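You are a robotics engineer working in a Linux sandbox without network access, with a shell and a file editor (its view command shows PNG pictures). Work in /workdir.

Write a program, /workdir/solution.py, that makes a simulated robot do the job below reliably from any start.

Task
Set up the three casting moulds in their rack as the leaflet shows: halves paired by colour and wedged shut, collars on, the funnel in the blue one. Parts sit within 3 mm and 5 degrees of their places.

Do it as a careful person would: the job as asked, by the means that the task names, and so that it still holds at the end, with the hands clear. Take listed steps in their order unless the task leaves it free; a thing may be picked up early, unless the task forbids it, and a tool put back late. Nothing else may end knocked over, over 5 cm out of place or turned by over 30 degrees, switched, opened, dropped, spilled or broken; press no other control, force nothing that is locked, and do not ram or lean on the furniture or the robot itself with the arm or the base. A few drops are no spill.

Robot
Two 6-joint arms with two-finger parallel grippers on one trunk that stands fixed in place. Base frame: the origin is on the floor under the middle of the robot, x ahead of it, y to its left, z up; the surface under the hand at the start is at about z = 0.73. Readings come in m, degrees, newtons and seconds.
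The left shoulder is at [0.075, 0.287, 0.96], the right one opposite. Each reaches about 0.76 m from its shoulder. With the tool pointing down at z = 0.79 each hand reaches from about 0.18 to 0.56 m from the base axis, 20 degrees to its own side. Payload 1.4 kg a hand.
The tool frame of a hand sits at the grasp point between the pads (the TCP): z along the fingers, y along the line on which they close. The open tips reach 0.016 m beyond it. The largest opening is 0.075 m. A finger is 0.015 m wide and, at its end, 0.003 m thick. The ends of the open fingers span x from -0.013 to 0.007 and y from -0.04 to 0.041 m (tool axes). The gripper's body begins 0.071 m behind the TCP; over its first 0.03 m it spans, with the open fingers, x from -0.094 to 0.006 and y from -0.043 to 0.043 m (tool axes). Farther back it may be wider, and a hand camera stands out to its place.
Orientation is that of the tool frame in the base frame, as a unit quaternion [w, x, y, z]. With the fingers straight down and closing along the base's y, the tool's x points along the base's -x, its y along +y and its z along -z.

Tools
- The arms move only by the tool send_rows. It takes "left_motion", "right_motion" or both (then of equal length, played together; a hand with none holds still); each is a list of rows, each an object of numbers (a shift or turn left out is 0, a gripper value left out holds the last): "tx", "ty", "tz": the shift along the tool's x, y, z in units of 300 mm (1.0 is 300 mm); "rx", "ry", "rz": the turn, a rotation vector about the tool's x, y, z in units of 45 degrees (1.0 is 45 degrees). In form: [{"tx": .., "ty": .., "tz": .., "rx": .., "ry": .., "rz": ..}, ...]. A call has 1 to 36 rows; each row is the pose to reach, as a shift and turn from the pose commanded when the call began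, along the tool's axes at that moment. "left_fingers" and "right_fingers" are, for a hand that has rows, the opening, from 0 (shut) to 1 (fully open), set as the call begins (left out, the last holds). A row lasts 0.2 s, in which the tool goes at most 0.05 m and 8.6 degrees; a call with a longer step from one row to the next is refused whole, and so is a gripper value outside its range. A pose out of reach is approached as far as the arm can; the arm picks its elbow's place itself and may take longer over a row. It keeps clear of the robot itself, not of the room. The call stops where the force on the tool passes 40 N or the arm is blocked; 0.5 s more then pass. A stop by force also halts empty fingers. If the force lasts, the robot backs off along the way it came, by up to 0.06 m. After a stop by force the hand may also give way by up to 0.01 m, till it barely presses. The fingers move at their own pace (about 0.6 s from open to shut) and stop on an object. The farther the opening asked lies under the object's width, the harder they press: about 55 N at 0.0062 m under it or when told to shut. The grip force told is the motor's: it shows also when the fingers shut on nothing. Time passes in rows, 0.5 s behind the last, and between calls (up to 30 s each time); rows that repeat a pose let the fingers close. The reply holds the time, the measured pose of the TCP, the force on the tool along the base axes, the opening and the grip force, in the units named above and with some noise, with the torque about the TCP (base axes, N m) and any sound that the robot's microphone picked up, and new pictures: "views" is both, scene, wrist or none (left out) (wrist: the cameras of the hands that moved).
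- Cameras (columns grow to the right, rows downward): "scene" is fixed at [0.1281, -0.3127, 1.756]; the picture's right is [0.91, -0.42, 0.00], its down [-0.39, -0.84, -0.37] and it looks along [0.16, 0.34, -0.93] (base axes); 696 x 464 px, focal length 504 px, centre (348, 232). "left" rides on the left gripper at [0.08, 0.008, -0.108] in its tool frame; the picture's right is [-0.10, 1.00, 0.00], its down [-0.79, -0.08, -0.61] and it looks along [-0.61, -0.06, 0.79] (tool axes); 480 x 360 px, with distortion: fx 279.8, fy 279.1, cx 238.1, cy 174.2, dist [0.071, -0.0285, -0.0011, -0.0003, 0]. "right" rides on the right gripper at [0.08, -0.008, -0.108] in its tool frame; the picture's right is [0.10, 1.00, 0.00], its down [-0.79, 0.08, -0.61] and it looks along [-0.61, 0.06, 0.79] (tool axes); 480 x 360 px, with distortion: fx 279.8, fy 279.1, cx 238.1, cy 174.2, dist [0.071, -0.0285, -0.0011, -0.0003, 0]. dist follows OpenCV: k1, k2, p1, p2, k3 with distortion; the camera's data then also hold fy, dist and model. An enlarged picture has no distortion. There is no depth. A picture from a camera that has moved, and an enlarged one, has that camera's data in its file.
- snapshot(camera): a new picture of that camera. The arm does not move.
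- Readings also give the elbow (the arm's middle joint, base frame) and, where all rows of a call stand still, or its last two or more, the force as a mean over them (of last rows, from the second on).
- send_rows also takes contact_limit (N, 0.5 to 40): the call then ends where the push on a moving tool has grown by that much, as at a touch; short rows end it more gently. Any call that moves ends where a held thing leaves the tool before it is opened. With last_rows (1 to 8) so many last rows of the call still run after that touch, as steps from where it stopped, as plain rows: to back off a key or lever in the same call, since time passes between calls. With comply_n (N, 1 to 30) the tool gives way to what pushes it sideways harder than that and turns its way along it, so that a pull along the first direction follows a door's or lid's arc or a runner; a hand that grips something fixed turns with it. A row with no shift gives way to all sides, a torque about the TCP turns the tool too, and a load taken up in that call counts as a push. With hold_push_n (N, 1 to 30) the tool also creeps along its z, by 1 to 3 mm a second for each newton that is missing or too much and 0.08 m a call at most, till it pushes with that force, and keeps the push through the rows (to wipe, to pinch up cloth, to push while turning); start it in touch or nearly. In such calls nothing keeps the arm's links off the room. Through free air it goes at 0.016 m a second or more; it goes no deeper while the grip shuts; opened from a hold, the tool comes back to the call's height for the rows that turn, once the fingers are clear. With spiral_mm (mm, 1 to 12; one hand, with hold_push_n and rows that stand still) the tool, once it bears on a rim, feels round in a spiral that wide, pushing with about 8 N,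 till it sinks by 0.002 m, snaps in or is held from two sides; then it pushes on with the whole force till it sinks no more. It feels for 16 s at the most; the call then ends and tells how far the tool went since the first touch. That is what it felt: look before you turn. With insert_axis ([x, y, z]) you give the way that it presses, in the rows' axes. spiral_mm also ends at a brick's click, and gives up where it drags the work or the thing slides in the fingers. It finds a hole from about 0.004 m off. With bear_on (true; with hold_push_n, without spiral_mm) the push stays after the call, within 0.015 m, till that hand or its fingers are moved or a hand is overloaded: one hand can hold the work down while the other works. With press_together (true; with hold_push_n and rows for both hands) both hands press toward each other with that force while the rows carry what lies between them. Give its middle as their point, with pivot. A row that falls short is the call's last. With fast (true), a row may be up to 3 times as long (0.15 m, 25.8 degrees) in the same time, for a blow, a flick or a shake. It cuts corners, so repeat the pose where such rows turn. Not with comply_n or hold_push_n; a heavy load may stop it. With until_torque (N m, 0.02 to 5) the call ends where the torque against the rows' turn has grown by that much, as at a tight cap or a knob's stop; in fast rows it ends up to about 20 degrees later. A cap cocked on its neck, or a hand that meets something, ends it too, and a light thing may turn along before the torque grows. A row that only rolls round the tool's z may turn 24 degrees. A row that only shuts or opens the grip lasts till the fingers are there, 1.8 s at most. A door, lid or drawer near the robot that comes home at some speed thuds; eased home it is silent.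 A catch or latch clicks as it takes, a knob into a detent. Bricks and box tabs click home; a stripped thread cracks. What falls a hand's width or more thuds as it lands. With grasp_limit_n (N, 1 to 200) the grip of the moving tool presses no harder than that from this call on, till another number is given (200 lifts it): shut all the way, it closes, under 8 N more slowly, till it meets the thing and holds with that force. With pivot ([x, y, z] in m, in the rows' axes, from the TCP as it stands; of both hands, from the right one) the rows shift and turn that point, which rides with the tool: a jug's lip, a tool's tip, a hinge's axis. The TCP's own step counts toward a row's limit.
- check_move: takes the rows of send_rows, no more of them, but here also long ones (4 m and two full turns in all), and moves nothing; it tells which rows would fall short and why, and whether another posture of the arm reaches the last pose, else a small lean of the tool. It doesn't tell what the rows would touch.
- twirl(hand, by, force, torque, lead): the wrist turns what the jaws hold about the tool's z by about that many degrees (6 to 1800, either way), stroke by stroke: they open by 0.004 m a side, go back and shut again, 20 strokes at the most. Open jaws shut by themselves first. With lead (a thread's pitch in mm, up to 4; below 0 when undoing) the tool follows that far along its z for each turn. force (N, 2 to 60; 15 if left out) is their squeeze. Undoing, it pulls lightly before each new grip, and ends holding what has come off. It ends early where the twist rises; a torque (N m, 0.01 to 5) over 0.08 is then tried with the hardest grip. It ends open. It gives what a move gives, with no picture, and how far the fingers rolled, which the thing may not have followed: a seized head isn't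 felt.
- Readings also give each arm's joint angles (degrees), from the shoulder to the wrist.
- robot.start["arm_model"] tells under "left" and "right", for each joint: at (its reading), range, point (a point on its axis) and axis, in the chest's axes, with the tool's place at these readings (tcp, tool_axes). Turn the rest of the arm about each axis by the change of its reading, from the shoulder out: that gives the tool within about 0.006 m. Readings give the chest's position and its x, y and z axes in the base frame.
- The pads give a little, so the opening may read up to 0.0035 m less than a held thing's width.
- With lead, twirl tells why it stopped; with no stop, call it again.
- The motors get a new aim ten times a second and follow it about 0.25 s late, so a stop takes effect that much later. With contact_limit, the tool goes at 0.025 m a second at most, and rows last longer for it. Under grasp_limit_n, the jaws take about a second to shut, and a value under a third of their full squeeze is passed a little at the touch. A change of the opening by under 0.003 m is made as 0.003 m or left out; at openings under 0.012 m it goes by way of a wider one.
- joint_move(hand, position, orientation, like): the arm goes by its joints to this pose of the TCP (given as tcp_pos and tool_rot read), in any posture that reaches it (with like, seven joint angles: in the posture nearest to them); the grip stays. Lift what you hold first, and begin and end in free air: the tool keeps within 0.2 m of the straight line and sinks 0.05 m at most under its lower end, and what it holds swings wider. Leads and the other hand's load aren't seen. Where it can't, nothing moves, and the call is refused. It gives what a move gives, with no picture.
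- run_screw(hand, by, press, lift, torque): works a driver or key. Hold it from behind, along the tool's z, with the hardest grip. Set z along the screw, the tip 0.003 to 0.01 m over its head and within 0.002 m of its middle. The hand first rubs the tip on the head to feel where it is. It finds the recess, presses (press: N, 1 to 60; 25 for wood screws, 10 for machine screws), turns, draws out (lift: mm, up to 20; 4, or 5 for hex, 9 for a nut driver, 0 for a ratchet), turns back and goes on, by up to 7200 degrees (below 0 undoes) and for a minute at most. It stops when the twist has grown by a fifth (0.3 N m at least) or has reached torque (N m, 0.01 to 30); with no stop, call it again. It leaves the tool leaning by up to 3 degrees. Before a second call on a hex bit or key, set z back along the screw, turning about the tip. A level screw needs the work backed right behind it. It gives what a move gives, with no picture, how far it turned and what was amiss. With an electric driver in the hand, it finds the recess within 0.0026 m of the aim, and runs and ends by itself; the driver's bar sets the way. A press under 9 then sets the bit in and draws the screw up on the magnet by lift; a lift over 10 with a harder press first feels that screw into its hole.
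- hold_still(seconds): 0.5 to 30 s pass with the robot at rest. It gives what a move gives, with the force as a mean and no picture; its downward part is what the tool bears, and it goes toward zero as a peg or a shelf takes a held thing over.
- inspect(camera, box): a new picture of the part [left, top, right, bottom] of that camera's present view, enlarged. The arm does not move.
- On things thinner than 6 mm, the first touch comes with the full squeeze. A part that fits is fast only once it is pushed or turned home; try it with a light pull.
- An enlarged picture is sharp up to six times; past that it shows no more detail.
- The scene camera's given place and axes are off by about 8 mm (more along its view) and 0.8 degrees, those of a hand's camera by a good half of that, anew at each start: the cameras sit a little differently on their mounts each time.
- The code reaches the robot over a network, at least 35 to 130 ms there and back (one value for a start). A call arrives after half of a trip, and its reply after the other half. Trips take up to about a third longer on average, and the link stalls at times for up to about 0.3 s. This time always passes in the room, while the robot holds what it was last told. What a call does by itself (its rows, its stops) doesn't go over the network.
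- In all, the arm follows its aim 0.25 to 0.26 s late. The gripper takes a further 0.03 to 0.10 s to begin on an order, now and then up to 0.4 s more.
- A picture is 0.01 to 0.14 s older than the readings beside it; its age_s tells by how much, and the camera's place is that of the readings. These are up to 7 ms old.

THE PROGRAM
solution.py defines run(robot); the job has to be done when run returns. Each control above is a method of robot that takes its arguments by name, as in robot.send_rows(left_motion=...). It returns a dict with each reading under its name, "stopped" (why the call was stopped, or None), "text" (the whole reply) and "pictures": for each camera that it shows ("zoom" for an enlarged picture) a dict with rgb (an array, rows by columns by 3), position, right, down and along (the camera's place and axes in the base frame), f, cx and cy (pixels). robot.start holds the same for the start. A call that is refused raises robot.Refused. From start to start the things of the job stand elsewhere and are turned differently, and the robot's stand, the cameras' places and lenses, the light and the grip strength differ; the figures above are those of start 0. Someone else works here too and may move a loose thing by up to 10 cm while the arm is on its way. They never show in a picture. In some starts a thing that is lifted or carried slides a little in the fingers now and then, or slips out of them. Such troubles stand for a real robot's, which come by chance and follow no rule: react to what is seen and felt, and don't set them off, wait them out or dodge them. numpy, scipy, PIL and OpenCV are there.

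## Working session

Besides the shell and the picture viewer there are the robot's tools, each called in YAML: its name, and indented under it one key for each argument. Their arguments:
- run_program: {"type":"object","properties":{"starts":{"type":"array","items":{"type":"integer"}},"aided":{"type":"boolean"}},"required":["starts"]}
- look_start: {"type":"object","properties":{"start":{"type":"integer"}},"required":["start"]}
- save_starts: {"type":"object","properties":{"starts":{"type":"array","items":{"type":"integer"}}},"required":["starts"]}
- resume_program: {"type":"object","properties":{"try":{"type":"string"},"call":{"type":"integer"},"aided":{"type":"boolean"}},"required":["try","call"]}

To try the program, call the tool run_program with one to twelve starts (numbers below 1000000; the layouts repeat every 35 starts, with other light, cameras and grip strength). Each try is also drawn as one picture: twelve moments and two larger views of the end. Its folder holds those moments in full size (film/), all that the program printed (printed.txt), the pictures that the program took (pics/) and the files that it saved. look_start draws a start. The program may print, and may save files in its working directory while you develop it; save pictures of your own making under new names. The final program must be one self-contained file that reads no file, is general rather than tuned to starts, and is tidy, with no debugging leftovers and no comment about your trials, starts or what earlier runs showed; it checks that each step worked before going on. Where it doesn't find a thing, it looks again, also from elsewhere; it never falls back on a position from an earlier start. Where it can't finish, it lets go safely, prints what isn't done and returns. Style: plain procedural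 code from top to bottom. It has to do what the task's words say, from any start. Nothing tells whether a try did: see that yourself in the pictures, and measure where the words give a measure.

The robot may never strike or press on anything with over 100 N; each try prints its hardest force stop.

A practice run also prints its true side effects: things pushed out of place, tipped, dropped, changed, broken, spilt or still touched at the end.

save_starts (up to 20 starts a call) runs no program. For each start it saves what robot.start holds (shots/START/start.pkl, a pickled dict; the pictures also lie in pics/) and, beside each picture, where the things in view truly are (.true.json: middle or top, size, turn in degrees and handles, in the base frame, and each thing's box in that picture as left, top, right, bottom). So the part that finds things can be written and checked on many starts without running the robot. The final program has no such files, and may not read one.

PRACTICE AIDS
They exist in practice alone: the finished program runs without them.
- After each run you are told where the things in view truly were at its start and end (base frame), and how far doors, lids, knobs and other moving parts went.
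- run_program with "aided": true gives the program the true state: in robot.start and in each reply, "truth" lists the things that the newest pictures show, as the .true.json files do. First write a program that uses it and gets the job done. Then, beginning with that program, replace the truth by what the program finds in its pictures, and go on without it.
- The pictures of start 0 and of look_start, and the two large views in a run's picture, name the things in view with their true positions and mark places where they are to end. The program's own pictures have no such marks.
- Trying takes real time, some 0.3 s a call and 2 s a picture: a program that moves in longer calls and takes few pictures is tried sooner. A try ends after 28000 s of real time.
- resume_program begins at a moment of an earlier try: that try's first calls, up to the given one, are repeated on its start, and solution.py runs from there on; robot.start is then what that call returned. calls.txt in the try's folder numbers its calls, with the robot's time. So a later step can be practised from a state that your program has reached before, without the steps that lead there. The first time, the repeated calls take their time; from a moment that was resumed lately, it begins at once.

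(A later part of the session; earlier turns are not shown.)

```bash
cd /workdir && cat src/p5_seeing.py
```

```text
# ---------------------------------------------------------------- finding the bench, calibrating

ARM_BELIEF = belief([0.5] * 3, [0.003] * 3)
ARM_ERROR, CAMERA_ERROR = np.linalg.inv(belief([0.5] * 3, [0.002] * 3)), np.linalg.inv(belief([0.15] * 3, [0.0006] * 3))


def on_bench(pose):
    return inverse(S.bench.pose) @ pose


def middle_of(thing):
    return place_of(thing.pose, SHAPES[thing.kind].middle)


def hand_view(hand, picture):
    tool = tool_now(hand)
    own = [moved_solid(tool, body) for body in hand_solids(S.opening[hand])]
    view = make_view(picture, tool @ S.mount[hand], own + TRUNK)
    view.hand, view.tool, view.bench = hand, tool, None
    if held_by(hand):
        S.held.pose = tool @ S.held.grip
    return view


def calibrate_mount(hand, picture):
    """Finds where the camera sits on the hand from the outline of the open fingers."""
    nominal, fingers = camera_mount(hand), finger_outline()
    view = make_view(picture, nominal)
    starts = slide_shape(view, fingers, shift(*np.outer(nominal[:3, 2], np.arange(-0.014, 0.015, 0.002))), 33, stride=2)
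    fits = [fit_shape(view, fingers, pose, belief([0.4] * 3, [0.005] * 3), reaches=(12, 8, 5, 3, 2, 2), expected=np.eye(4))
            for _, pose in starts[:6]]
    best = max(fits, key=lambda fit: fit.support, default=NO_FIT)
    if best.support > S.mount_support[hand]:
        S.mount[hand], S.mount_support[hand] = inverse(best.pose) @ nominal, best.support


def search_bench(view):
    """Looks for the rack anywhere in a picture, starting from pairs of its colour patches."""
    level = S.table + 0.012
    spots = [(y, point_on_level(view, pixel, level + 0.062)) for colour, y in SLOTS.items()
             for pixel, _ in blobs(view.colours[colour] > 0.6, 25)[:8]]
    poses = []
    for y1, first in spots:
        for y2, second in spots:
            if y1 > y2 and abs(length(first - second) / (y1 - y2) - 1) < 0.15:
                yaw = np.degrees(np.arctan2(*(first - second)[1::-1])) - 90
                poses += [shift(*first) @ turn("z", yaw + extra) @ shift(0.047, -y1, -0.062) for extra in (-4, 0, 4)]
    if not poses:
        return NO_FIT
    return find_shape(view, SHAPES["bench"], np.array(poses), 24, belief([3] * 3, [0.015] * 3), tries=6)


def fit_bench(view):
    """The bench as it appears in a picture; the search is wide while the arm is not calibrated."""
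    halves = [step.part for step in S.steps if step.firm and step.kind == "half"]
    form, pose, blockers = SimpleNamespace(**vars(SHAPES["bench"])), S.bench.pose, surroundings(S.bench, *halves)
    for half in halves:
        seat = shift(0, np.clip(on_bench(half.pose)[1, 3] - half.step.pose[1, 3], -0.001, 0.001)) @ half.step.pose
        form.edges = np.vstack([form.edges, moved_edges(seat, SHAPES["half"].edges[::2])])
        form.solids = form.solids + [moved_solid(seat, SHAPES["half"].solids[0])]
    if sum(sighting.hand == view.hand for sighting in S.sightings) >= 3:
        starts = [pose] + [start for _, start in slide_shape(view, form, pose[None], 9, blockers, 3, 0.0)]
        fit = max([fit_shape(view, form, start, ARM_BELIEF, blockers, expected=pose) for start in starts], key=evidence)
        if fit.support > 0.5 or fit.count < 200:
            return fit
    poses = np.array([shift(z=z) @ pose @ turn("z", yaw) for yaw in range(-4, 5, 2) for z in (-0.008, 0, 0.008)])
    return find_shape(view, form, poses, 48, belief([3] * 3, [0.015] * 3), blockers, expected=pose)


def spread_at(spread, lever):
    """The covariance of a pose, given about one point, about the point that lies a lever further on."""
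    carry = np.eye(6)
    carry[3:, :3] = np.cross(np.eye(3), lever).T
    return carry @ spread @ carry.T


def calibration_misfit(x, bench):
    """Weighted errors of all sightings of the bench, for joint offsets x[:12] and a bench moved by x[12:]."""
    middle, errors = SHAPES["bench"].middle, [x / np.repeat((2.5, 10, 0.05), (12, 1, 3))]
    bench = bench @ shift(*x[13:]) @ turn("z", x[12])
    for offset, hand in zip((x[:6], x[6:12]), SIDE):
        own = [sighting for sighting in S.sightings if sighting.hand == hand]
        if own:
            q, seen, weights = (np.array([getattr(sighting, name) for sighting in own]) for name in ("q", "bench", "weight"))
            seen = tool_at(hand, q + offset) @ S.mount[hand] @ seen
            error = np.c_[to_vector(seen @ inverse(bench))[:, :3], place_of(seen, middle) - place_of(bench, middle)]
            errors.append((weights @ error[..., None]).ravel())
    return np.concatenate(errors + [[(bench[2, 3] + TABLE_Z - S.table) / 0.004]])


def calibrate_arms(view, fit):
    """Adds a sighting of the bench, then refits the joint offsets and the place of the bench to all of them."""
    lever = place_of(fit.pose, SHAPES["bench"].middle) - view.camera[:3, 3]
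    spread = 4 * np.linalg.inv(fit.information) + 1.5 * spread_at(CAMERA_ERROR, lever)
    S.sightings.append(SimpleNamespace(hand=view.hand, q=joints_now(view.hand) - S.offset[view.hand],
                                       bench=inverse(view.camera) @ fit.pose, weight=np.linalg.inv(np.linalg.cholesky(spread))))
    x = np.r_[S.offset["left"], S.offset["right"], np.zeros(4)]
    for _ in range(3):
        error = calibration_misfit(x, S.bench.pose)
        slope = np.array([calibration_misfit(x + step, S.bench.pose) - error for step in np.eye(16) * 1e-5]).T / 1e-5
        weight = 1 / (1 + (error / 3) ** 2) ** 0.5
        x = x - np.linalg.solve((slope.T * weight) @ slope, (slope.T * weight) @ error)
    S.offset = {"left": x[:6], "right": x[6:12]}
    bench = S.bench.pose @ shift(*x[13:]) @ turn("z", x[12])
    for thing in filter(None, S.parts + [S.leaflet]):
        thing.pose = bench @ on_bench(thing.pose)
    S.bench.pose = bench


def take_view(hand, picture):
    """Turns a picture into a view; view.bench is the bench as it appears there, if it does."""
    view = hand_view(hand, picture)
    fit = fit_bench(view) if S.bench else search_bench(view)
    glimpse = S.leaflet and fit.support > 0.6 and fit.count > 35
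    if fit.support > 0.5 and fit.tint > 0.6 and fit.count > (100 if S.bench else 200):
        if S.bench is None:
            S.bench = SimpleNamespace(kind="bench", pose=shift(*fit.pose[:2, 3], S.table - TABLE_Z) @ turn("z", heading(fit.pose)))
        seen = inverse(view.camera) @ fit.pose
        calibrate_arms(view, fit)
        view = hand_view(hand, picture)
        view.bench = view.camera @ seen
    elif glimpse:
        view.bench = fit.pose
    if view.bench is not None:
        view.bench_spread = np.linalg.inv(fit.information / 4 + ARM_BELIEF)
    return view


# ---------------------------------------------------------------- finding the parts

GROUNDS = [(FLOOR_Z, (-0.03, BACK_X, -0.15, 0.15)), (0.0, BOARD), (TABLE_Z, (-9, 9, -9, 9))]
LEVEL, LEANING = belief((0.5, 0.5, 20), (0.02, 0.02, 0.001)), belief([15] * 3, [0.015] * 3)


def resting(view, form, pose, grounds=GROUNDS):
    """The pose moved along its line of sight until it rests in the rack, on the board or on the table."""
    sight = place_of(pose, form.middle) - view.camera[:3, 3]
    for level, (x0, x1, y0, y1) in grounds:
        drop = S.bench.pose[2, 3] + level - transform(pose, form.corners)[:, 2].min()
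        moved = shift(*sight * drop / min(sight[2], -0.02)) @ pose
        x, y, _ = place_of(on_bench(moved), form.middle)
        if x0 < x < x1 and y0 < y < y1:
            break
    return moved


def search_leaflet(view):
    """Keeps the best fit of the leaflet so far, and counts the views that agree on it."""
    form, blockers = SHAPES["leaflet"], surroundings(S.leaflet)
    poses = [S.bench.pose @ shift(x, y, TABLE_Z) @ turn("z", yaw)
             for x in (0.14, 0.19) for y in np.arange(-0.16, 0.17, 0.04) for yaw in range(-12, 13, 4)]
    fits = [fit_shape(view, form, resting(view, form, pose), LEVEL, blockers, (12, 8, 5, 3, 2))
            for _, pose in slide_shape(view, form, np.array(poses), 21, blockers)[:6]]
    fit = max(fits, key=evidence, default=NO_FIT)
    if fit.score > 0.65 and fit.count > 45 and np.linalg.inv(fit.information + LEVEL)[3:, 3:].trace() < 0.004 ** 2:
        same = S.leaflet and length(fit.pose[:3, 3] - S.leaflet.pose[:3, 3]) < 0.012
        if not S.leaflet or evidence(fit) > S.leaflet.evidence:
            S.leaflet = SimpleNamespace(kind="leaflet", pose=fit.pose, evidence=evidence(fit), sure=same)
        S.leaflet.sure = S.leaflet.sure or same


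def ledges_at(view, pixel):
    """The tops of the rack's walls and of the moulds on which a thing that shows at a pixel may lie."""
    ledges = [(0.07, (BACK_X, 0.056, -0.155, 0.155)), (0.062, (-0.056, -0.0355, -0.155, 0.155))]
    ledges += [(MOULD_Z, (FRONT_X, BACK_X, y - 0.029, y + 0.029)) for colour, y in SLOTS.items() if step_of("back half", colour).part]
    spots = [place_of(inverse(S.bench.pose), point_on_level(view, pixel, S.bench.pose[2, 3] + level + 0.015)) for level, _ in ledges]
    return [(level, box) for (level, box), spot in zip(ledges, spots) if (abs(spot[:2] - np.mean([box[::2], box[1::2]], 0))
                                                                           < np.subtract(box[1::2], box[::2]) / 2 + 0.02).all()]


def search_part(view, kind, pixel, blockers, grounds):
    """Tries every way in which a part can lie near a pixel; gives the best fit and the belief behind it."""
    form, found = SHAPES[kind], []
    height = S.bench.pose[2, 3] + (0.0 if grounds is GROUNDS else grounds[0][0])
    for rest in form.rests:
        spot = point_on_level(view, pixel, height + 1.6 * place_of(rest, form.middle)[2])
        scale = view.focal[0] / length(spot - view.camera[:3, 3])
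        reach = int(0.8 * length(form.corners - form.middle).max() * scale)
        poses = shift(*spot[:2], height) @ turn("z", np.arange(0, 360, 12)) @ rest
        if form.axial and abs(rest[2, 2]) > 0.99:
            poses = shift(z=np.array([-0.012, 0, 0.012])) @ poses[0]
        found += slide_shape(view, form, poses, reach, blockers, max(2, round(2e-3 * scale)))[:3]
    starts = [pose for _, pose in sorted(found, key=lambda item: -item[0])[:7]]
    level = max([fit_shape(view, form, resting(view, form, pose, grounds), LEVEL, blockers) for pose in starts], key=evidence, default=NO_FIT)
    if 0.3 < level.score < 0.72:
        leaning = max([fit_shape(view, form, pose, LEANING, blockers, (10, 8, 5, 5, 3, 2, 2)) for pose in starts], key=evidence)
        if leaning.score > level.score + 0.13 and evidence(leaning) > evidence(level):
            return leaning, LEANING, kind
    return level, LEVEL, kind


def clues(view):
    """Masks of the pixels that may belong to a part, with the kinds of part that they suggest."""
    palest = view.smooth.min(-1)
    width = int(0.075 * view.focal[0] / (view.camera[2, 3] - S.table)) | 1
    ground = cv2.morphologyEx(palest, cv2.MORPH_OPEN, np.ones((width, width)))
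    return [(view.colours[STRIPE] > 0.6, ["half"]), (view.colours[RED] > 0.6, ["funnel", "wedge"]),
            (view.colours[BROWN] > 0.6, ["wedge"]), ((view.colours[WHITE] > 0.5) & (palest > 1.22 * ground + 8), ["collar", "half"])]


def is_clear_fit(fit):
    return fit.score > 0.53 and fit.weakest > 0.42 and fit.share > 0.5 and evidence(fit) > 8


def is_match(fit):
    """Enough for a part that is expected there; in shade its colour may be lost."""
    return fit.score > 0.45 or fit.support > 0.6


def note_sighting(view, part, fit):
    """Records where a part was seen from, and the colour of its stripe."""
    part.misses, part.seen_in, part.fit = 0, view.number, fit
    if is_clear_fit(fit) and all(length(eye - view.camera[:3, 3]) > 0.06 for eye in part.eyes):
        part.eyes.append(view.camera[:3, 3])
    inside = (fit.seen.colours[:, 0] == STRIPE) & (fit.seen.signs[:, 0] > 0)
    pixels = fit.seen.pixels[inside] + 1.5 * fit.seen.normals[inside]
    for colour in SLOTS:
        part.votes[colour] += colour_at(view, colour, pixels).sum()


def can_rest(kind, pose):
    return any(abs(pose[2, 2] - rest[2, 2]) < 0.05 if SHAPES[kind].axial else pose[2, :3] @ rest[2, :3] > 0.998
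               for rest in SHAPES[kind].rests)


def new_part(kind, fit, prior):
    """merits tell how the part's look-alike poses compare with this one; spread is the pose's covariance."""
    merits = np.array([0.0 if can_rest(kind, fit.pose @ twin) or not can_rest(kind, fit.pose) else -99 for twin in SHAPES[kind].twins])
    spread = np.linalg.inv(prior + np.linalg.inv(9 * np.linalg.inv(fit.information + np.eye(6)) + ARM_ERROR))
    return SimpleNamespace(kind=kind, pose=fit.pose, spread=spread, merits=merits, eyes=[], votes=dict.fromkeys(SLOTS, 0.0),
                           step=None, checks=0, drags=0, penalties=np.zeros(2 * len(GRASPS[kind].tools)))


def overlaps(part, solids):
    middle = SHAPES[part.kind].middle
    core = transform(part.pose, middle + 0.7 * (outer_points(part.kind) - middle))
    return ball_gaps(core, 0.0, solids) < -0.001


def find_new_parts(view):
    """Explains the coloured patches that no known part accounts for well."""
    shaky = [part for part in S.parts if (not is_sure(part) if part.step else
                                          part.misses or part.seen_in == view.number and part.fit.score < 0.58)]
    labels = [moved_solid(S.bench.pose, prism(rectangle(-0.056, -0.04, 0.031, 0.062), y - 0.025, y + 0.025)) for y in SLOTS.values()]
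    known = outline_mask(view, view.blockers + surroundings(S.bench, *shaky) + labels, 3)
    for mask, kinds in clues(view):
        for pixel, area in blobs(cv2.erode((mask & ~known).astype(np.uint8), np.ones((2, 2))), 12)[:10]:
            spot = point_on_level(view, pixel, S.bench.pose[2, 3] + 0.03)
            x, y, _ = place_of(inverse(S.bench.pose), spot)
            distance = length(spot - view.camera[:3, 3])
            on_table = -0.3 < x < (0.32 if S.leaflet else BOARD[1]) and abs(y) < 0.56 and distance < 0.65
            if known[int(pixel[1]), int(pixel[0])] or not on_table or not 0.006 < np.sqrt(area) * distance / view.focal[0] < 0.12:
                continue
            solids = surroundings(*shaky)
            choices = [GROUNDS] + [[ledge] for ledge in ledges_at(view, pixel) if S.upset]
            fit, prior, kind = max([search_part(view, kind, pixel, solids, grounds) for kind in kinds for grounds in choices],
                                   key=lambda item: evidence(item[0]))
            if not is_clear_fit(fit) or (prior is LEANING and fit.score < 0.62):
                continue
            part = new_part(kind, fit, prior)
            rivals = [other for other in shaky if overlaps(part, solids_of([other]))]
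            if overlaps(part, solids) or any(not other.misses and evidence(other.fit) + 6 > evidence(fit) for other in rivals):
                continue
            note_sighting(view, part, fit)
            forget(*rivals)
            S.parts.append(part)
            known |= outline_mask(view, solids_of([part]), 3)


def refit(view, part, expected, spread, reach=9):
    """The best fit of a part near an expected pose, with more starts along a direction in which that is uncertain."""
    form, prior, blockers = SHAPES[part.kind], np.linalg.inv(spread), surroundings(part)
    sizes, directions = np.linalg.eigh(spread[3:, 3:])
    extra = [shift(*directions[:, 2] * np.sqrt(sizes[2]) * side) @ expected for side in (-1, 1, 2) if sizes[2] > 0.006 ** 2]
    starts = [expected] + [pose for _, pose in slide_shape(view, form, np.array([expected] + extra), reach, blockers, 2)]
    return max([fit_shape(view, form, pose, prior, blockers, (6, 4, 3, 2, 2), expected) for pose in starts], key=evidence)


def in_rack(points):
    x, y, _ = transform(inverse(S.bench.pose), points).T
    return (abs(x) < 0.06) & (abs(y) < 0.16)


def track(view, part):
    """Updates a known part from a view, as a Kalman filter does, and drops it when it is plainly gone."""
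    form, drift, error, spread = SHAPES[part.kind], np.eye(4), ARM_ERROR, part.spread
    if view.bench is not None and in_rack([middle_of(part)]):
        drift = view.bench @ inverse(S.bench.pose)
        error = spread_at(view.bench_spread, middle_of(part) - middle_of(S.bench)) + CAMERA_ERROR
    seen = edges_in_view(view, form, drift @ part.pose, in_the_way(view, view.blockers + surroundings(part), form, part.pose))
    if len(seen.points) < 20 or seen.share < (0.2 if part.step else 0.45) or length(middle_of(part) - view.camera[:3, 3]) > 0.6:
        return
    if not part.step:
        spread = spread + np.diag(np.r_[0, 0, np.radians(2), 0.0015, 0.0015, 0] ** 2)
    fits = [refit(view, part, drift @ part.pose @ twin, spread + error) if merit > -40 else NO_FIT
            for twin, merit in zip(form.twins, part.merits)]
    best = 0
    if any(is_clear_fit(fit) for fit in fits):
        part.merits += [max(evidence(fit), 0) for fit in fits]
        best = part.merits.argmax()
        part.merits = part.merits[np.arange(len(fits)) ^ best] - part.merits[best]
        part.pose = part.pose @ form.twins[best]
    fit = fits[best]
    _tracked(view, part, fit, seen)  # dbg
    if is_match(fit) and (part.step or fit.weakest > 0.25):
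        distrust, prior = 6 + 40 * ramp(fit.score, 0.7, 0.45), np.linalg.inv(spread + error)
        gain = spread @ np.linalg.inv(spread + error + distrust * np.linalg.inv(fit.information + np.eye(6)))
        change = change_between(part.pose, inverse(drift) @ fit.pose, form.middle)
        measured = change + np.linalg.solve(fit.information + np.eye(6), prior @ change)
        part.pose, part.spread = nudged(part.pose, form.middle, gain @ measured), spread - gain @ spread
        note_sighting(view, part, fit)
    elif not part.step or len(seen.points) > 30:
        part.misses += 2 if fit.support < 0.35 and seen.share > 0.7 else 1
        if part.misses >= min(len(part.eyes), 2) and not part.step:
            forget(part)


def forget(*parts):
    """Drops parts that are not where they were; the survey will look round their last places first."""
    S.parts = [part for part in S.parts if not any(part is other for other in parts)]
    for part in parts:
        if part.step:
            reopen(part.step)
        S.interest += 3 * (length((transform(S.bench.pose, CELLS) - middle_of(part))[:, :2]) < 0.14)


def fit_held(view):
    """Measures how the part sits between the fingers; it may have slid or swung there."""
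    part, form = S.held, SHAPES[S.held.kind]
    fit = refit(view, part, part.pose, np.linalg.inv(belief((1, 3, 1), (0.003, 0.001, 0.003), view.tool)), 12)
    if fit.support < 0.6 and fit.share > 0.45:
        moves = np.concatenate([shift(z=np.array([0, 0.008])), turn("x", (-10, 10))])
        poses = view.tool @ turn("y", np.arange(-60, 61, 6))[:, None] @ moves @ part.grip
        prior = belief((4, 10, 4), (0.008, 0.0015, 0.008), view.tool)
        swung = find_shape(view, form, poses.reshape(-1, 4, 4), 30, prior, surroundings(part), 5)
        if swung.score > max(0.55, fit.support + 0.12) and swung.count > max(30, 0.6 * fit.count):
            fit = swung
    _held(view, fit)  # dbg
    if is_match(fit):
        part.pose, part.grip, part.seen_in = fit.pose, inverse(view.tool) @ fit.pose, view.number


def look(hand, picture=None):
    """Takes a picture with a hand's camera and updates all that it shows."""
    picture = picture or S.robot.snapshot(camera=hand)["pictures"][hand]
    if S.mount_support[hand] < 0.9 and S.opening[hand] > OPEN - 0.001 and not S.held:
        calibrate_mount(hand, picture)
    view = S.last_view[hand] = take_view(hand, picture)
    view.number = S.views = S.views + 1
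    if held_by(hand):
        fit_held(view)
    if S.bench:
        if not (S.leaflet and S.leaflet.sure):
            search_leaflet(view)
        for part in sorted(S.parts, key=lambda part: length(middle_of(part) - view.camera[:3, 3])):
            if part is not S.held:
                track(view, part)
        if not S.held:
            find_new_parts(view)
    return view


# ---------------------------------------------------------------- looking around

CELLS = np.array([(x, y, 0.012) for x in np.arange(-0.24, 0.29, 0.025) for y in np.arange(-0.5, 0.51, 0.025)])
ON_BOARD = (abs(CELLS[:, 1]) < BOARD[3]) & (CELLS[:, 0] > BOARD[0]) & (CELLS[:, 0] < BOARD[1])


def would_show(hand, tool, points, solids):
    """How well a hand's camera would show each point from a tool pose, from 0 to 1."""
    view = SimpleNamespace(**{**vars(S.last_view[hand]), "camera": tool @ S.mount[hand]})
    pixels, depth = project(view, points)
    shows = in_frame(view, pixels, 35) & (depth > 0.05)
    fingers = np.zeros(len(points), bool)
    fingers[shows] = S.finger_mask[hand][pixels[shows, 1].astype(int), pixels[shows, 0].astype(int)]
    shows &= ~fingers
    shows[shows] = ~hidden(solids, points[shows], view.camera[:3, 3])
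    return shows * ramp(length(points - view.camera[:3, 3]), 0.65, 0.3)


def look_at(points, weights, hands=tuple(SIDE), distances=(0.24, 0.45), solids=None):
    """Looks from the posture that shows the most of these weighted points; tells how well each showed."""
    options, count = [], 500
    solids = TRUNK + surroundings() if solids is None else solids
    for hand in hands:
        draw = S.random.uniform
        targets = points[S.random.choice(len(points), count, p=weights / weights.sum())]
        tools = turn("z", draw(-150, 150, count)) @ turn("y", draw(-55, 25, count) * draw(0, 1, count)) @ turn("x", draw(-20, 20, count)) @ DOWN
        cameras = tools @ S.mount[hand]
        sights = cameras[:, :3, :3] @ unit(np.array([0, -0.33, 1]))
        tools[:, :3, 3] = targets - sights * draw(*distances, (count, 1)) - cameras[:, :3, 3]
        q = joints_for(hand, tools)
        q = q[(joint_room(as_read(hand, q)) > 6) & (sights[:, 2] < -0.45) & (abs(place_of(on_bench(tools), (0, 0, 0))[:, 1]) < 0.45)]
        q = q[arm_gaps(hand, q, OPEN, obstacles() + [moved_solid(S.bench.pose, LOOSE_ZONE)]) > 0.025] if len(q) else q
        for posture in q[:40]:
            shown = would_show(hand, tool_at(hand, posture), points, solids)
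            options.append((shown @ weights / (200 + joint_distance(posture, joints_now(hand))), hand, posture, shown))
    for gain, hand, posture, shown in sorted(options, key=lambda option: -option[0])[:3]:
        try:
            travel(hand, posture, OPEN)
        except Trouble as trouble:
            print(trouble)
            continue
        look(hand)
        return shown
    return np.zeros(len(points))


def look_at_part(part):
    """Looks at a part from close by, and from another side than before."""
    points = transform(part.pose, outer_points(part.kind)) + (0, 0, 0.002)
    look_at(points, np.ones(len(points)), distances=(0.2, 0.33), solids=TRUNK + surroundings(part))


def colour_of(half):
    colour = max(half.votes, key=half.votes.get)
    return colour if half.votes[colour] > max(12, 0.6 * sum(half.votes.values())) else None


def is_sure(part):
    if part.step:
        return part.step.firm or part.misses < 3
    return len(part.eyes) >= 2 and part.merits[1:].max(initial=-99) < (-20 if part.checks < 4 else 1)


def is_complete(kind):
    return sum(part.kind == kind and is_sure(part) for part in S.parts) >= COUNTS[kind]


def survey(kinds, limit):
    """Looks over the board and the table until all parts of these kinds are known for sure."""
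    for _ in range(limit):
        missing = [kind for kind in kinds if not is_complete(kind)]
        doubtful = [part for part in S.parts if part.kind in missing and not is_sure(part) and part.checks < 4]
        if not missing:
            S.interest = np.where(ON_BOARD, 0.1, 0.03)
            return
        if doubtful:
            doubtful[0].checks += 1
            look_at_part(doubtful[0])
        else:
            S.interest *= 1 - 0.9 * look_at(transform(S.bench.pose, CELLS), S.interest)


def get_bearings():
    """Finds the bench and the leaflet, and calibrates both arms on the bench."""
    for hand in SIDE:
        look(hand, S.robot.start["pictures"][hand])
    for swing in (0, -25, 15, -50):
        for hand in SIDE:
            send(hand, [OVERVIEW + (swing, 0, 0, 0, 0, swing)] * 2)
            view = look(hand)
            S.finger_mask[hand] = outline_mask(view, view.blockers[:-len(TRUNK)], 20)
            send(hand, [OVERVIEW])
        if S.bench:
            break
    else:
        raise Trouble("the rack was not found")
    rack = [(x, y, 0.075) for x in (-0.05, 0.05) for y in (-0.15, 0, 0.15)]
    sheet = [(x, y, z) for x, z in ((0.14, 0.01), (0.2, 0.12)) for y in np.arange(-0.35, 0.36, 0.05)]
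    for hand in SIDE:
        for _ in range(6):
            if sum(sighting.hand == hand for sighting in S.sightings) < 4:
                look_at(transform(S.bench.pose, rack), np.ones(len(rack)), [hand])
        for _ in range(3):
            if not (S.leaflet and S.leaflet.sure):
                look_at(transform(S.bench.pose, sheet), np.ones(len(sheet)), [hand], (0.35, 0.6), TRUNK)
```

```bash
cd /workdir && cat src/p6_planning.py
```

```text
# ---------------------------------------------------------------- choosing grasps

PAD, FINGERTIP = (-0.001, 0, 0.006), (0.004, 0, 0.0153)
PLAY_ROOM, STANDOFF, SHORT_RUN, REGRASP = 0.016, 0.1, 0.04, 3.0
SQUEEZE = {"half": 35, "wedge": 30, "collar": 20, "funnel": 12}


def opening_for(width):
    return min(width + PLAY_ROOM, OPEN)


def grasp_set(kind, families):
    """Tool poses in a part's frame.  A family is: the turn of the closing line, the width, and pad places with their costs."""
    tools, widths, costs = [], [], []
    for line, width, pads in families:
        for number, (*pad, cost) in enumerate(pads):
            for flip in (0,) if SHAPES[kind].axial else (0, 180):
                leans = turn("y", np.arange(-180, 180, 12) + 6 * (number % 2))
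                poses = shift(*pad) @ line @ turn("z", flip) @ leans @ DOWN @ shift(*-np.array(PAD))
                balls = hand_balls(width + PLAY_ROOM)
                free = poses[ball_gaps(transform(poses, balls[:, :3]), balls[:, 3], SHAPES[kind].solids) > 0.005]
                tools, widths, costs = tools + list(free), widths + [width] * len(free), costs + [cost] * len(free)
    return SimpleNamespace(tools=np.array(tools), widths=np.array(widths), costs=np.array(costs))


ACROSS, THROUGH, LENGTHWISE = np.eye(4), turn("z", 90), turn("x", 90)
GRASPS = {
    "half": grasp_set("half", [
        (ACROSS, 0.058, [(0, 0, 0.066, 0), (-0.005, 0, 0.07, 0.1), (0, 0, 0.045, 0.3), (-0.01, 0, 0.081, 1.5), (0.01, 0, 0.081, 1.5)]),
        (THROUGH, 0.028, [(0, y, z, 2) for y, z in ((-0.021, 0.045), (-0.023, 0.081), (0.021, 0.045), (0.023, 0.081), (-0.021, 0.07))]
         + [(0, 0.021, 0.07, 2)])]),
    "wedge": grasp_set("wedge", [
        (ACROSS, 0.04, [(-0.011, 0, 0.067, 0), (-0.009, 0, 0.06, 0.1), (-0.002, 0, 0.06, 0.5), (-0.002, 0, 0.066, 0.5),
                        (-0.001, 0, 0.05, 0.6), (0.001, 0, 0.038, 1), (-0.014, 0, 0.06, 0.5), (-0.013, 0, 0.045, 1)]),
        (THROUGH, 0.015, [(-0.0075, y, 0.052, 2) for y in (-0.01, 0.01)]),
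        (LENGTHWISE, 0.07, [(x, y, 0.035, 4) for x in (0.005, -0.012) for y in (-0.008, 0.008)])]),
    "collar": grasp_set("collar", [(ACROSS, 0.039, [(0, 0, 0.0205, 0), (0, 0, 0.0235, 0.3)])]),
    "funnel": grasp_set("funnel", [(ACROSS, 0.056, [(0, 0, 0.053, 0), (0, 0, 0.053, 0.1)])]),
}


def same_poses(kind, pose):
    """All poses that come to the same for a part."""
    return pose @ turn("z", np.arange(0, 360, 15) if SHAPES[kind].axial else [0])


def reach_room(hand, q):
    """Degrees left to the joint stops and to the stretched arm."""
    return np.minimum(joint_room(as_read(hand, q)), np.nan_to_num(q[..., 2] - 20) / 2)


def free_run(hand, tool, way, opening, solids):
    """How far, up to the standoff, the tool can go from a pose in a direction."""
    distances = np.linspace(SHORT_RUN - 0.015, STANDOFF, 6)
    q = joints_for(hand, shift(*np.outer(way, distances)) @ tool)
    fine = (reach_room(hand, q) > 1.5) & (arm_gaps(hand, np.nan_to_num(q), opening, solids) > 0.0)
    return distances[max(0, np.r_[fine, False].argmin() - 1)]


def access_costs(hand, grasps, poses, solids, least_gap):
    """The cost of each grasp of a part at each pose, with the way in and the lift; infinite if there is no room.
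    Outside the rack a short way in and a short lift will do."""
    tools = poses[:, None] @ grasps.tools
    costs, deep = np.full(tools.shape[:2], np.inf), in_rack(poses[:, :3, 3])
    for width in np.unique(grasps.widths):
        chosen = np.array(np.nonzero((grasps.widths == width) & (tools[..., 2, 2] < -0.1)))
        cost = 0.5 * (np.degrees(np.arccos(np.clip(-tools[tuple(chosen)][:, 2, 2], -1, 1))) / 45) ** 2
        room, gap = np.full(len(cost), 90.0), np.ones(len(cost))
        for lift, back, play in ((0, 0, 1), (0, SHORT_RUN, 1), (SHORT_RUN, 0, 0), (0, 0, 0), (0, STANDOFF, 1), (STANDOFF, 0, 0)):
            q = joints_for(hand, shift(z=lift) @ tools[tuple(chosen)] @ shift(z=-back))
            rooms, gaps = reach_room(hand, q), np.full(len(q), -1.0)
            if (rooms > 2).any():
                gaps[rooms > 2] = arm_gaps(hand, q[rooms > 2], opening_for(width) if play else width, solids)
            fine = gaps > least_gap
            keep = fine | (max(lift, back) == STANDOFF) & ~(deep[chosen[0]] & (lift > 0))
            cost, room, gap = cost + 0.7 * ~fine, np.where(fine, np.minimum(room, rooms), room), np.where(fine, np.minimum(gap, gaps), gap)
            chosen, cost, room, gap = chosen[:, keep], cost[keep], room[keep], gap[keep]
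        costs[tuple(chosen)] = cost + ramp(room, 14, 2) + 2 * ramp(gap, 0.012, 0.0) ** 2
    return costs


def best_access(grasps, places, solids, least_gap, hands=tuple(SIDE)):
    """For each place (a set of poses with extra costs) and each grasp of either hand: the least cost and its pose."""
    poses = np.concatenate([place.poses for place in places])
    costs = np.hstack([access_costs(hand, grasps, poses, solids, least_gap) for hand in hands])
    costs += np.concatenate([place.costs * np.ones(len(place.poses)) for place in places])[:, None]
    blocks = np.split(costs, np.cumsum([len(place.poses) for place in places])[:-1])
    return np.array([block.min(0) for block in blocks]), np.array([block.argmin(0) for block in blocks])


def things_on_board(but):
    return solids_of([part for part in S.parts if part is not but]) + solids_of([S.bench])[:-1]


def free_spots(part):
    """Points of the board with room round them for a part, the roomiest first."""
    spots, chosen = np.array([(x, y, 0.02) for x in np.arange(-0.16, 0.09, 0.01) for y in np.arange(-0.37, 0.38, 0.01)]), []
    room = ball_gaps(transform(S.bench.pose, spots)[:, None], 0.0, things_on_board(part), 0.07) - 0.01 * abs(spots[:, 1])
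    for _ in range(10):
        chosen.append(spots[room.argmax(), :2])
        room[length(spots[:, :2] - chosen[-1]) < 0.09] = -1
    return chosen


def waysides(part):
    """Free places where a part can be put down, to be taken again in another way or by the other hand."""
    form, others = SHAPES[part.kind], solids_of([other for other in S.parts if other is not part])
    alike = [number for number, rest in enumerate(form.rests) if rest[2, :3] @ part.pose[2, :3] > 0.9]
    numbers = {"half": {0, *alike}, "wedge": {1, 2}, "collar": {0, 1, *alike}, "funnel": {1, 2}}[part.kind]
    poses = []
    for spot in free_spots(part):
        for rest in (form.rests[number] for number in sorted(numbers)):
            yaws = [0] if form.axial and abs(rest[2, 2]) > 0.99 else np.arange(0, 360, 30)
            poses += list(S.bench.pose @ shift(*spot) @ turn("z", yaws) @ rest)
    holders = {"wedge": [shift(HOLDER_X, y) @ turn("z", yaw) @ shift(0.0053) for y in (-0.075, 0, 0.075) for yaw in (0, 180)],
               "funnel": [shift(*RING) @ shift(z=0.001)]}.get(part.kind, [])
    tops = [shift(JOINT_X, y, MOULD_Z) @ turn("z", yaw) @ shift(*rest[:2, 2] * 0.003) @ rest for colour, y in SLOTS.items()
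            for yaw in range(0, 360, 15) for rest in form.rests[1:3] if part.kind == "wedge" and step_of("front half", colour).done]
    places = []
    for group, solids in ((poses, things_on_board(part)), ([S.bench.pose @ pose for pose in holders], others),
                          ([S.bench.pose @ pose for pose in tops], solids_of([x for x in S.parts if x is not part and x.kind != "half"]))):
        gaps = ball_gaps(transform(np.array(group), outer_points(part.kind)), 0.0, solids) if group else []
        places += [SimpleNamespace(poses=same_poses(part.kind, pose), costs=ramp(gap, 0.025, 0.01) + 0.5 * (pose[2, 2] < 0.99))
                   for pose, gap in zip(group, gaps) if gap > 0.01]
    return places


def entries(part, tight):
    """The ways to bring the open fingers round a part, in its frame.  Where it is tight, they may come in off the
    middle or askew, and push the part into line as they close."""
    tools = GRASPS[part.kind].tools
    if not tight or SHAPES[part.kind].axial:
        return tools[None]
    spare = (np.minimum(GRASPS[part.kind].widths + PLAY_ROOM, OPEN) - GRASPS[part.kind].widths) / 2
    pads, up = shift(*place_of(tools, PAD).T), part.pose[2, :3]
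    askew = [pads @ from_vector(np.r_[up * np.radians(angle), 0, 0, 0]) @ inverse(pads) @ tools for angle in (-6, 6, -12, 12)]
    return np.array([tools, tools @ shift(0, -0.7 * spare), tools @ shift(0, 0.7 * spare), *askew])


def plan_move(part, goal, tight=False, without=None):
    """The first pick and place on the cheapest way to a goal: hand, grasp, where to put the part and the whole cost."""
    grasps, solids, least_gap = GRASPS[part.kind], obstacles(part, without), 0.0 if tight else 0.002
    source, ways_in = SimpleNamespace(poses=same_poses(part.kind, part.pose), costs=0.0), entries(part, tight)
    first, taken = np.concatenate([best_access(SimpleNamespace(tools=tools, widths=grasps.widths), [source], solids, least_gap)
                                   for tools in ways_in], 1)
    first += np.array([0, 2, 2, 3, 3, 5, 5])[:len(first), None]
    own, way_in = np.tile(grasps.costs, 2), first.argmin(0)
    first = first.min(0) + own + part.penalties
    (last,), (put,) = best_access(grasps, [goal], solids, least_gap)
    to_go, via = last, np.full(len(last), -1)
    if np.isfinite(first).any() and (first + last).min() > first.min() + last.min() + REGRASP:
        places = waysides(part)
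        between, chosen = best_access(grasps, places, solids, 0.003)
        for _ in range(3):
            onward = between + REGRASP + (between + own + to_go).min(1)[:, None]
            via, to_go = np.where(onward.min(0) < last, onward.argmin(0), -1), np.minimum(onward.min(0), last)
    i = (first + to_go).argmin()
    hand, grasp = list(SIDE)[i // len(grasps.tools)], i % len(grasps.tools)
    end = goal.poses[put[i]] if via[i] < 0 else places[via[i]].poses[chosen[via[i], i]]
    return SimpleNamespace(part=part, cost=(first + to_go)[i], hand=hand, number=i, grasp=grasps.tools[grasp], width=grasps.widths[grasp],
                           entry=ways_in[way_in[i], grasp], start=on_bench(source.poses[int(taken[way_in[i], i])]), end=on_bench(end),
                           final=via[i] < 0, legs=None)


def any_wayside(part):
    """A goal that takes a part well away from where it is."""
    places = [place for place in waysides(part) if length(place.poses[0, :3, 3] - part.pose[:3, 3]) > 0.08]
    return SimpleNamespace(poses=np.concatenate([place.poses for place in places]),
                           costs=np.concatenate([np.full(len(place.poses), place.costs + S.random.rand() / 2) for place in places]))


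def plan_touch(spots, solids):
    """The hand and the pose about its closed fingertips with which it can best touch these spots; None if there is none."""
    leans = turn("z", np.arange(0, 360, 15))[:, None] @ turn("y", np.arange(-30, 31, 10))[:, None, None] @ turn("x", (-15, 0, 15))
    leans, options = leans.reshape(-1, 4, 4) @ DOWN @ shift(*-np.array(FINGERTIP)), []
    for hand in SIDE:
        q = joints_for(hand, shift(z=np.array([-0.004, 0.03, 0.06]))[:, None, None] @ shift(*np.transpose(spots))[:, None] @ leans)
        room = reach_room(hand, q).min((0, 1))
        gaps = arm_gaps(hand, np.nan_to_num(q), 0.0, solids).min((0, 1))
        costs = ramp(room, 14, 2) + 3 * ramp(gaps, 0.006, 0) - 4 * leans[:, 2, 2] ** 2 + 0.002 * joint_distance(q[2, 0], joints_now(hand))
        options += [(costs[i], hand, leans[i]) for i in np.flatnonzero((room > 2) & (gaps > 0.001))]
    return min(options, key=lambda option: option[0])[1:] if options else None


def top_of(part):
    """The point of a part's upper side that lies over its middle."""
    middle, planes = middle_of(part), solids_of([part])[0].planes
    upper = planes[planes[:, 2] > 0.1]
    return middle + (0, 0, (-(upper[:, :3] @ middle + upper[:, 3]) / upper[:, 2]).min())


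def plan_drag(part):
    """A way of two legs along which the fingertips can draw a lying wedge to where there is room to take it, or None."""
    cell, cells = 0.01, np.indices((25, 25)).reshape(2, -1).T - 12
    ways = np.c_[cells * cell, np.zeros(len(cells))]
    outline = transform(part.pose, [(-0.004, y, z) for y in np.linspace(-0.02, 0.02, 5) for z in np.linspace(0, 0.07, 8)])
    outline[:, 2] = middle_of(part)[2] + 0.004
    gaps = ball_gaps(outline + ways[:, None], 0.0, things_on_board(part))
    x, y, _ = transform(inverse(S.bench.pose), middle_of(part) + ways).T
    free = (gaps > np.minimum(0.007, gaps[len(gaps) // 2] + 0.2 * length(ways)) - 0.002) & (abs(y) < BOARD[3] - 0.03)
    free &= (x > BOARD[0] + 0.03) & (x < BOARD[1] - 0.03)
    ends = np.flatnonzero(free & (cells % 2 == 0).all(1) & (length(ways) > 0.025))
    if not len(ends):
        return None
    grasps, solids = GRASPS[part.kind], obstacles(part)
    costs = best_access(grasps, [SimpleNamespace(poses=shift(*ways[[i]].T) @ part.pose, costs=0.0) for i in ends], solids, 0.003)[0]
    costs = np.sort(costs + np.tile(grasps.costs, 2), 1)[:, :6].clip(max=6).mean(1) + 8 * length(ways[ends])
    for end in ends[costs.argsort()][:min(12, (costs < 6).sum())]:
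        parts = np.linspace(0, 1, 20)[:, None, None]
        passed = np.rint(np.concatenate([cells * parts, cells + (cells[end] - cells) * parts])).astype(int)
        detours = np.where(free[(passed + 12) @ (25, 1)].all(0), length(cells) + length(cells[end] - cells), np.inf)
        legs = ways[[detours.argmin(), end]]
        touch = np.isfinite(detours.min()) and plan_touch(top_of(part) + np.vstack([np.zeros(3), legs]), solids)
        if touch:
            return SimpleNamespace(part=part, hand=touch[0], lean=touch[1], legs=legs)
    return None


# ---------------------------------------------------------------- the steps of the leaflet

def leaflet_steps():
    rows = [("back half", "half", BACK_X - 0.014, FLOOR_Z, 180), ("front half", "half", FRONT_X + 0.014, FLOOR_Z, 0),
            ("wedge", "wedge", FRONT_X, FLOOR_Z + 0.003, 0), ("collar", "collar", JOINT_X, MOULD_Z - 0.008, 0),
            ("funnel", "funnel", JOINT_X, MOULD_Z - 0.002, 0)]
    return [SimpleNamespace(name=name, kind=kind, colour=colour, layer=layer, pose=shift(x, y, z) @ turn("z", yaw),
                            part=None, done=False, good=False, firm=False, presses=0, tries=0, redone=0)
            for layer, (name, kind, x, z, yaw) in enumerate(rows) for colour, y in SLOTS.items() if kind != "funnel" or colour == BLUE]


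def step_of(name, colour):
    return next(step for step in S.steps if step.name == name and step.colour == colour)


def reopen(step):
    """Makes a step's part a loose one again, and with it what has been put on that mould since."""
    for other in S.steps:
        if other.part and (other is step or other.colour == step.colour and other.layer > max(step.layer, 1)):
            other.part.step, other.part, other.done, other.firm = None, None, False, False
    step.redone += 1


def goal_of(step):
    """Where the hand may let go.  A wedge is dropped the last bit, as the fingers do not pass the mould."""
    if step.kind == "wedge":
        heights = np.arange(0.004, 0.034, 0.003)
        return SimpleNamespace(poses=S.bench.pose @ shift(-0.001, 0, heights) @ step.pose, costs=60 * heights)
    return SimpleNamespace(poses=same_poses(step.kind, S.bench.pose @ step.pose), costs=0.0)


def candidates(step):
    """The loose parts that may serve for a step.  A half whose stripe is hidden has the colour that is short."""
    loose = [part for part in S.parts if part.kind == step.kind and not part.step and is_sure(part)]
    if step.kind != "half":
        return loose
    named = [part for part in S.parts if part.kind == "half" and is_sure(part) and colour_of(part) == step.colour]
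    unnamed = [part for part in loose if colour_of(part) is None]
    return [part for part in loose if colour_of(part) == step.colour] + (unnamed if len(named) < 2 and len(unnamed) == 1 else [])


def in_the_seat(step):
    """The loose parts that lie where a step's part has to go in."""
    room = transform(S.bench.pose @ shift(z=np.array([0.005, 0.03])) @ step.pose, outer_points(step.kind)).reshape(-1, 3)
    body = moved_solid(S.bench.pose @ step.pose, solid(SHAPES[step.kind].corners))
    loose = sorted([part for part in S.parts if not part.step and is_sure(part)], key=lambda part: -middle_of(part)[2])
    return [part for part in loose if ball_gaps(room, 0.0, solids_of([part])) < -0.001 or overlaps(part, [body])]


def choose_move(step):
    """The best move towards a step.  Of two halves, the one that suits the front better is kept for it."""
    parts, blockers = candidates(step), in_the_seat(step)
    if blockers:
        parts = [part for part in parts if len(blockers) == 1 and part is blockers[0]]
    for tight in (False, True):
        moves = [plan_move(part, goal_of(step), tight) for part in parts]
        costs = np.array([move.cost for move in moves])
        if step.name == "back half" and len(parts) == 2:
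            costs += [min(plan_move(part, goal_of(step_of("front half", step.colour))).cost, 20) for part in parts[::-1]]
        if np.isfinite(costs).any() and (tight or step.kind != "wedge" or moves[costs.argmin()].width < 0.06):
            return moves[costs.argmin()]
        for part in parts:
            lies = part.kind == "wedge" and abs(part.pose[2, 0]) > 0.97 and abs(on_bench(part.pose)[2, 3] - 0.004) < 0.009
            if not tight and lies and part.drags < 4 and (plan := plan_drag(part)):
                return plan
        for other in blockers or hindrances(step, parts, tight):
            move = plan_move(other, any_wayside(other), tight)
            if np.isfinite(move.cost):
                move.final = False
                return move
    raise Trouble(f"no way to take a {step.kind}" if parts or blockers else f"no {step.kind} found")


def hindrances(step, parts, tight):
    """Yields the loose parts without which one of these could be brought to its place."""
    for part in parts:
        for other in S.parts:
            near = min(length(middle_of(other) - spot) for spot in (middle_of(part), (S.bench.pose @ step.pose)[:3, 3])) < 0.13
            if near and other is not part and not other.step and np.isfinite(plan_move(part, goal_of(step), tight, other).cost):
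                yield other
```

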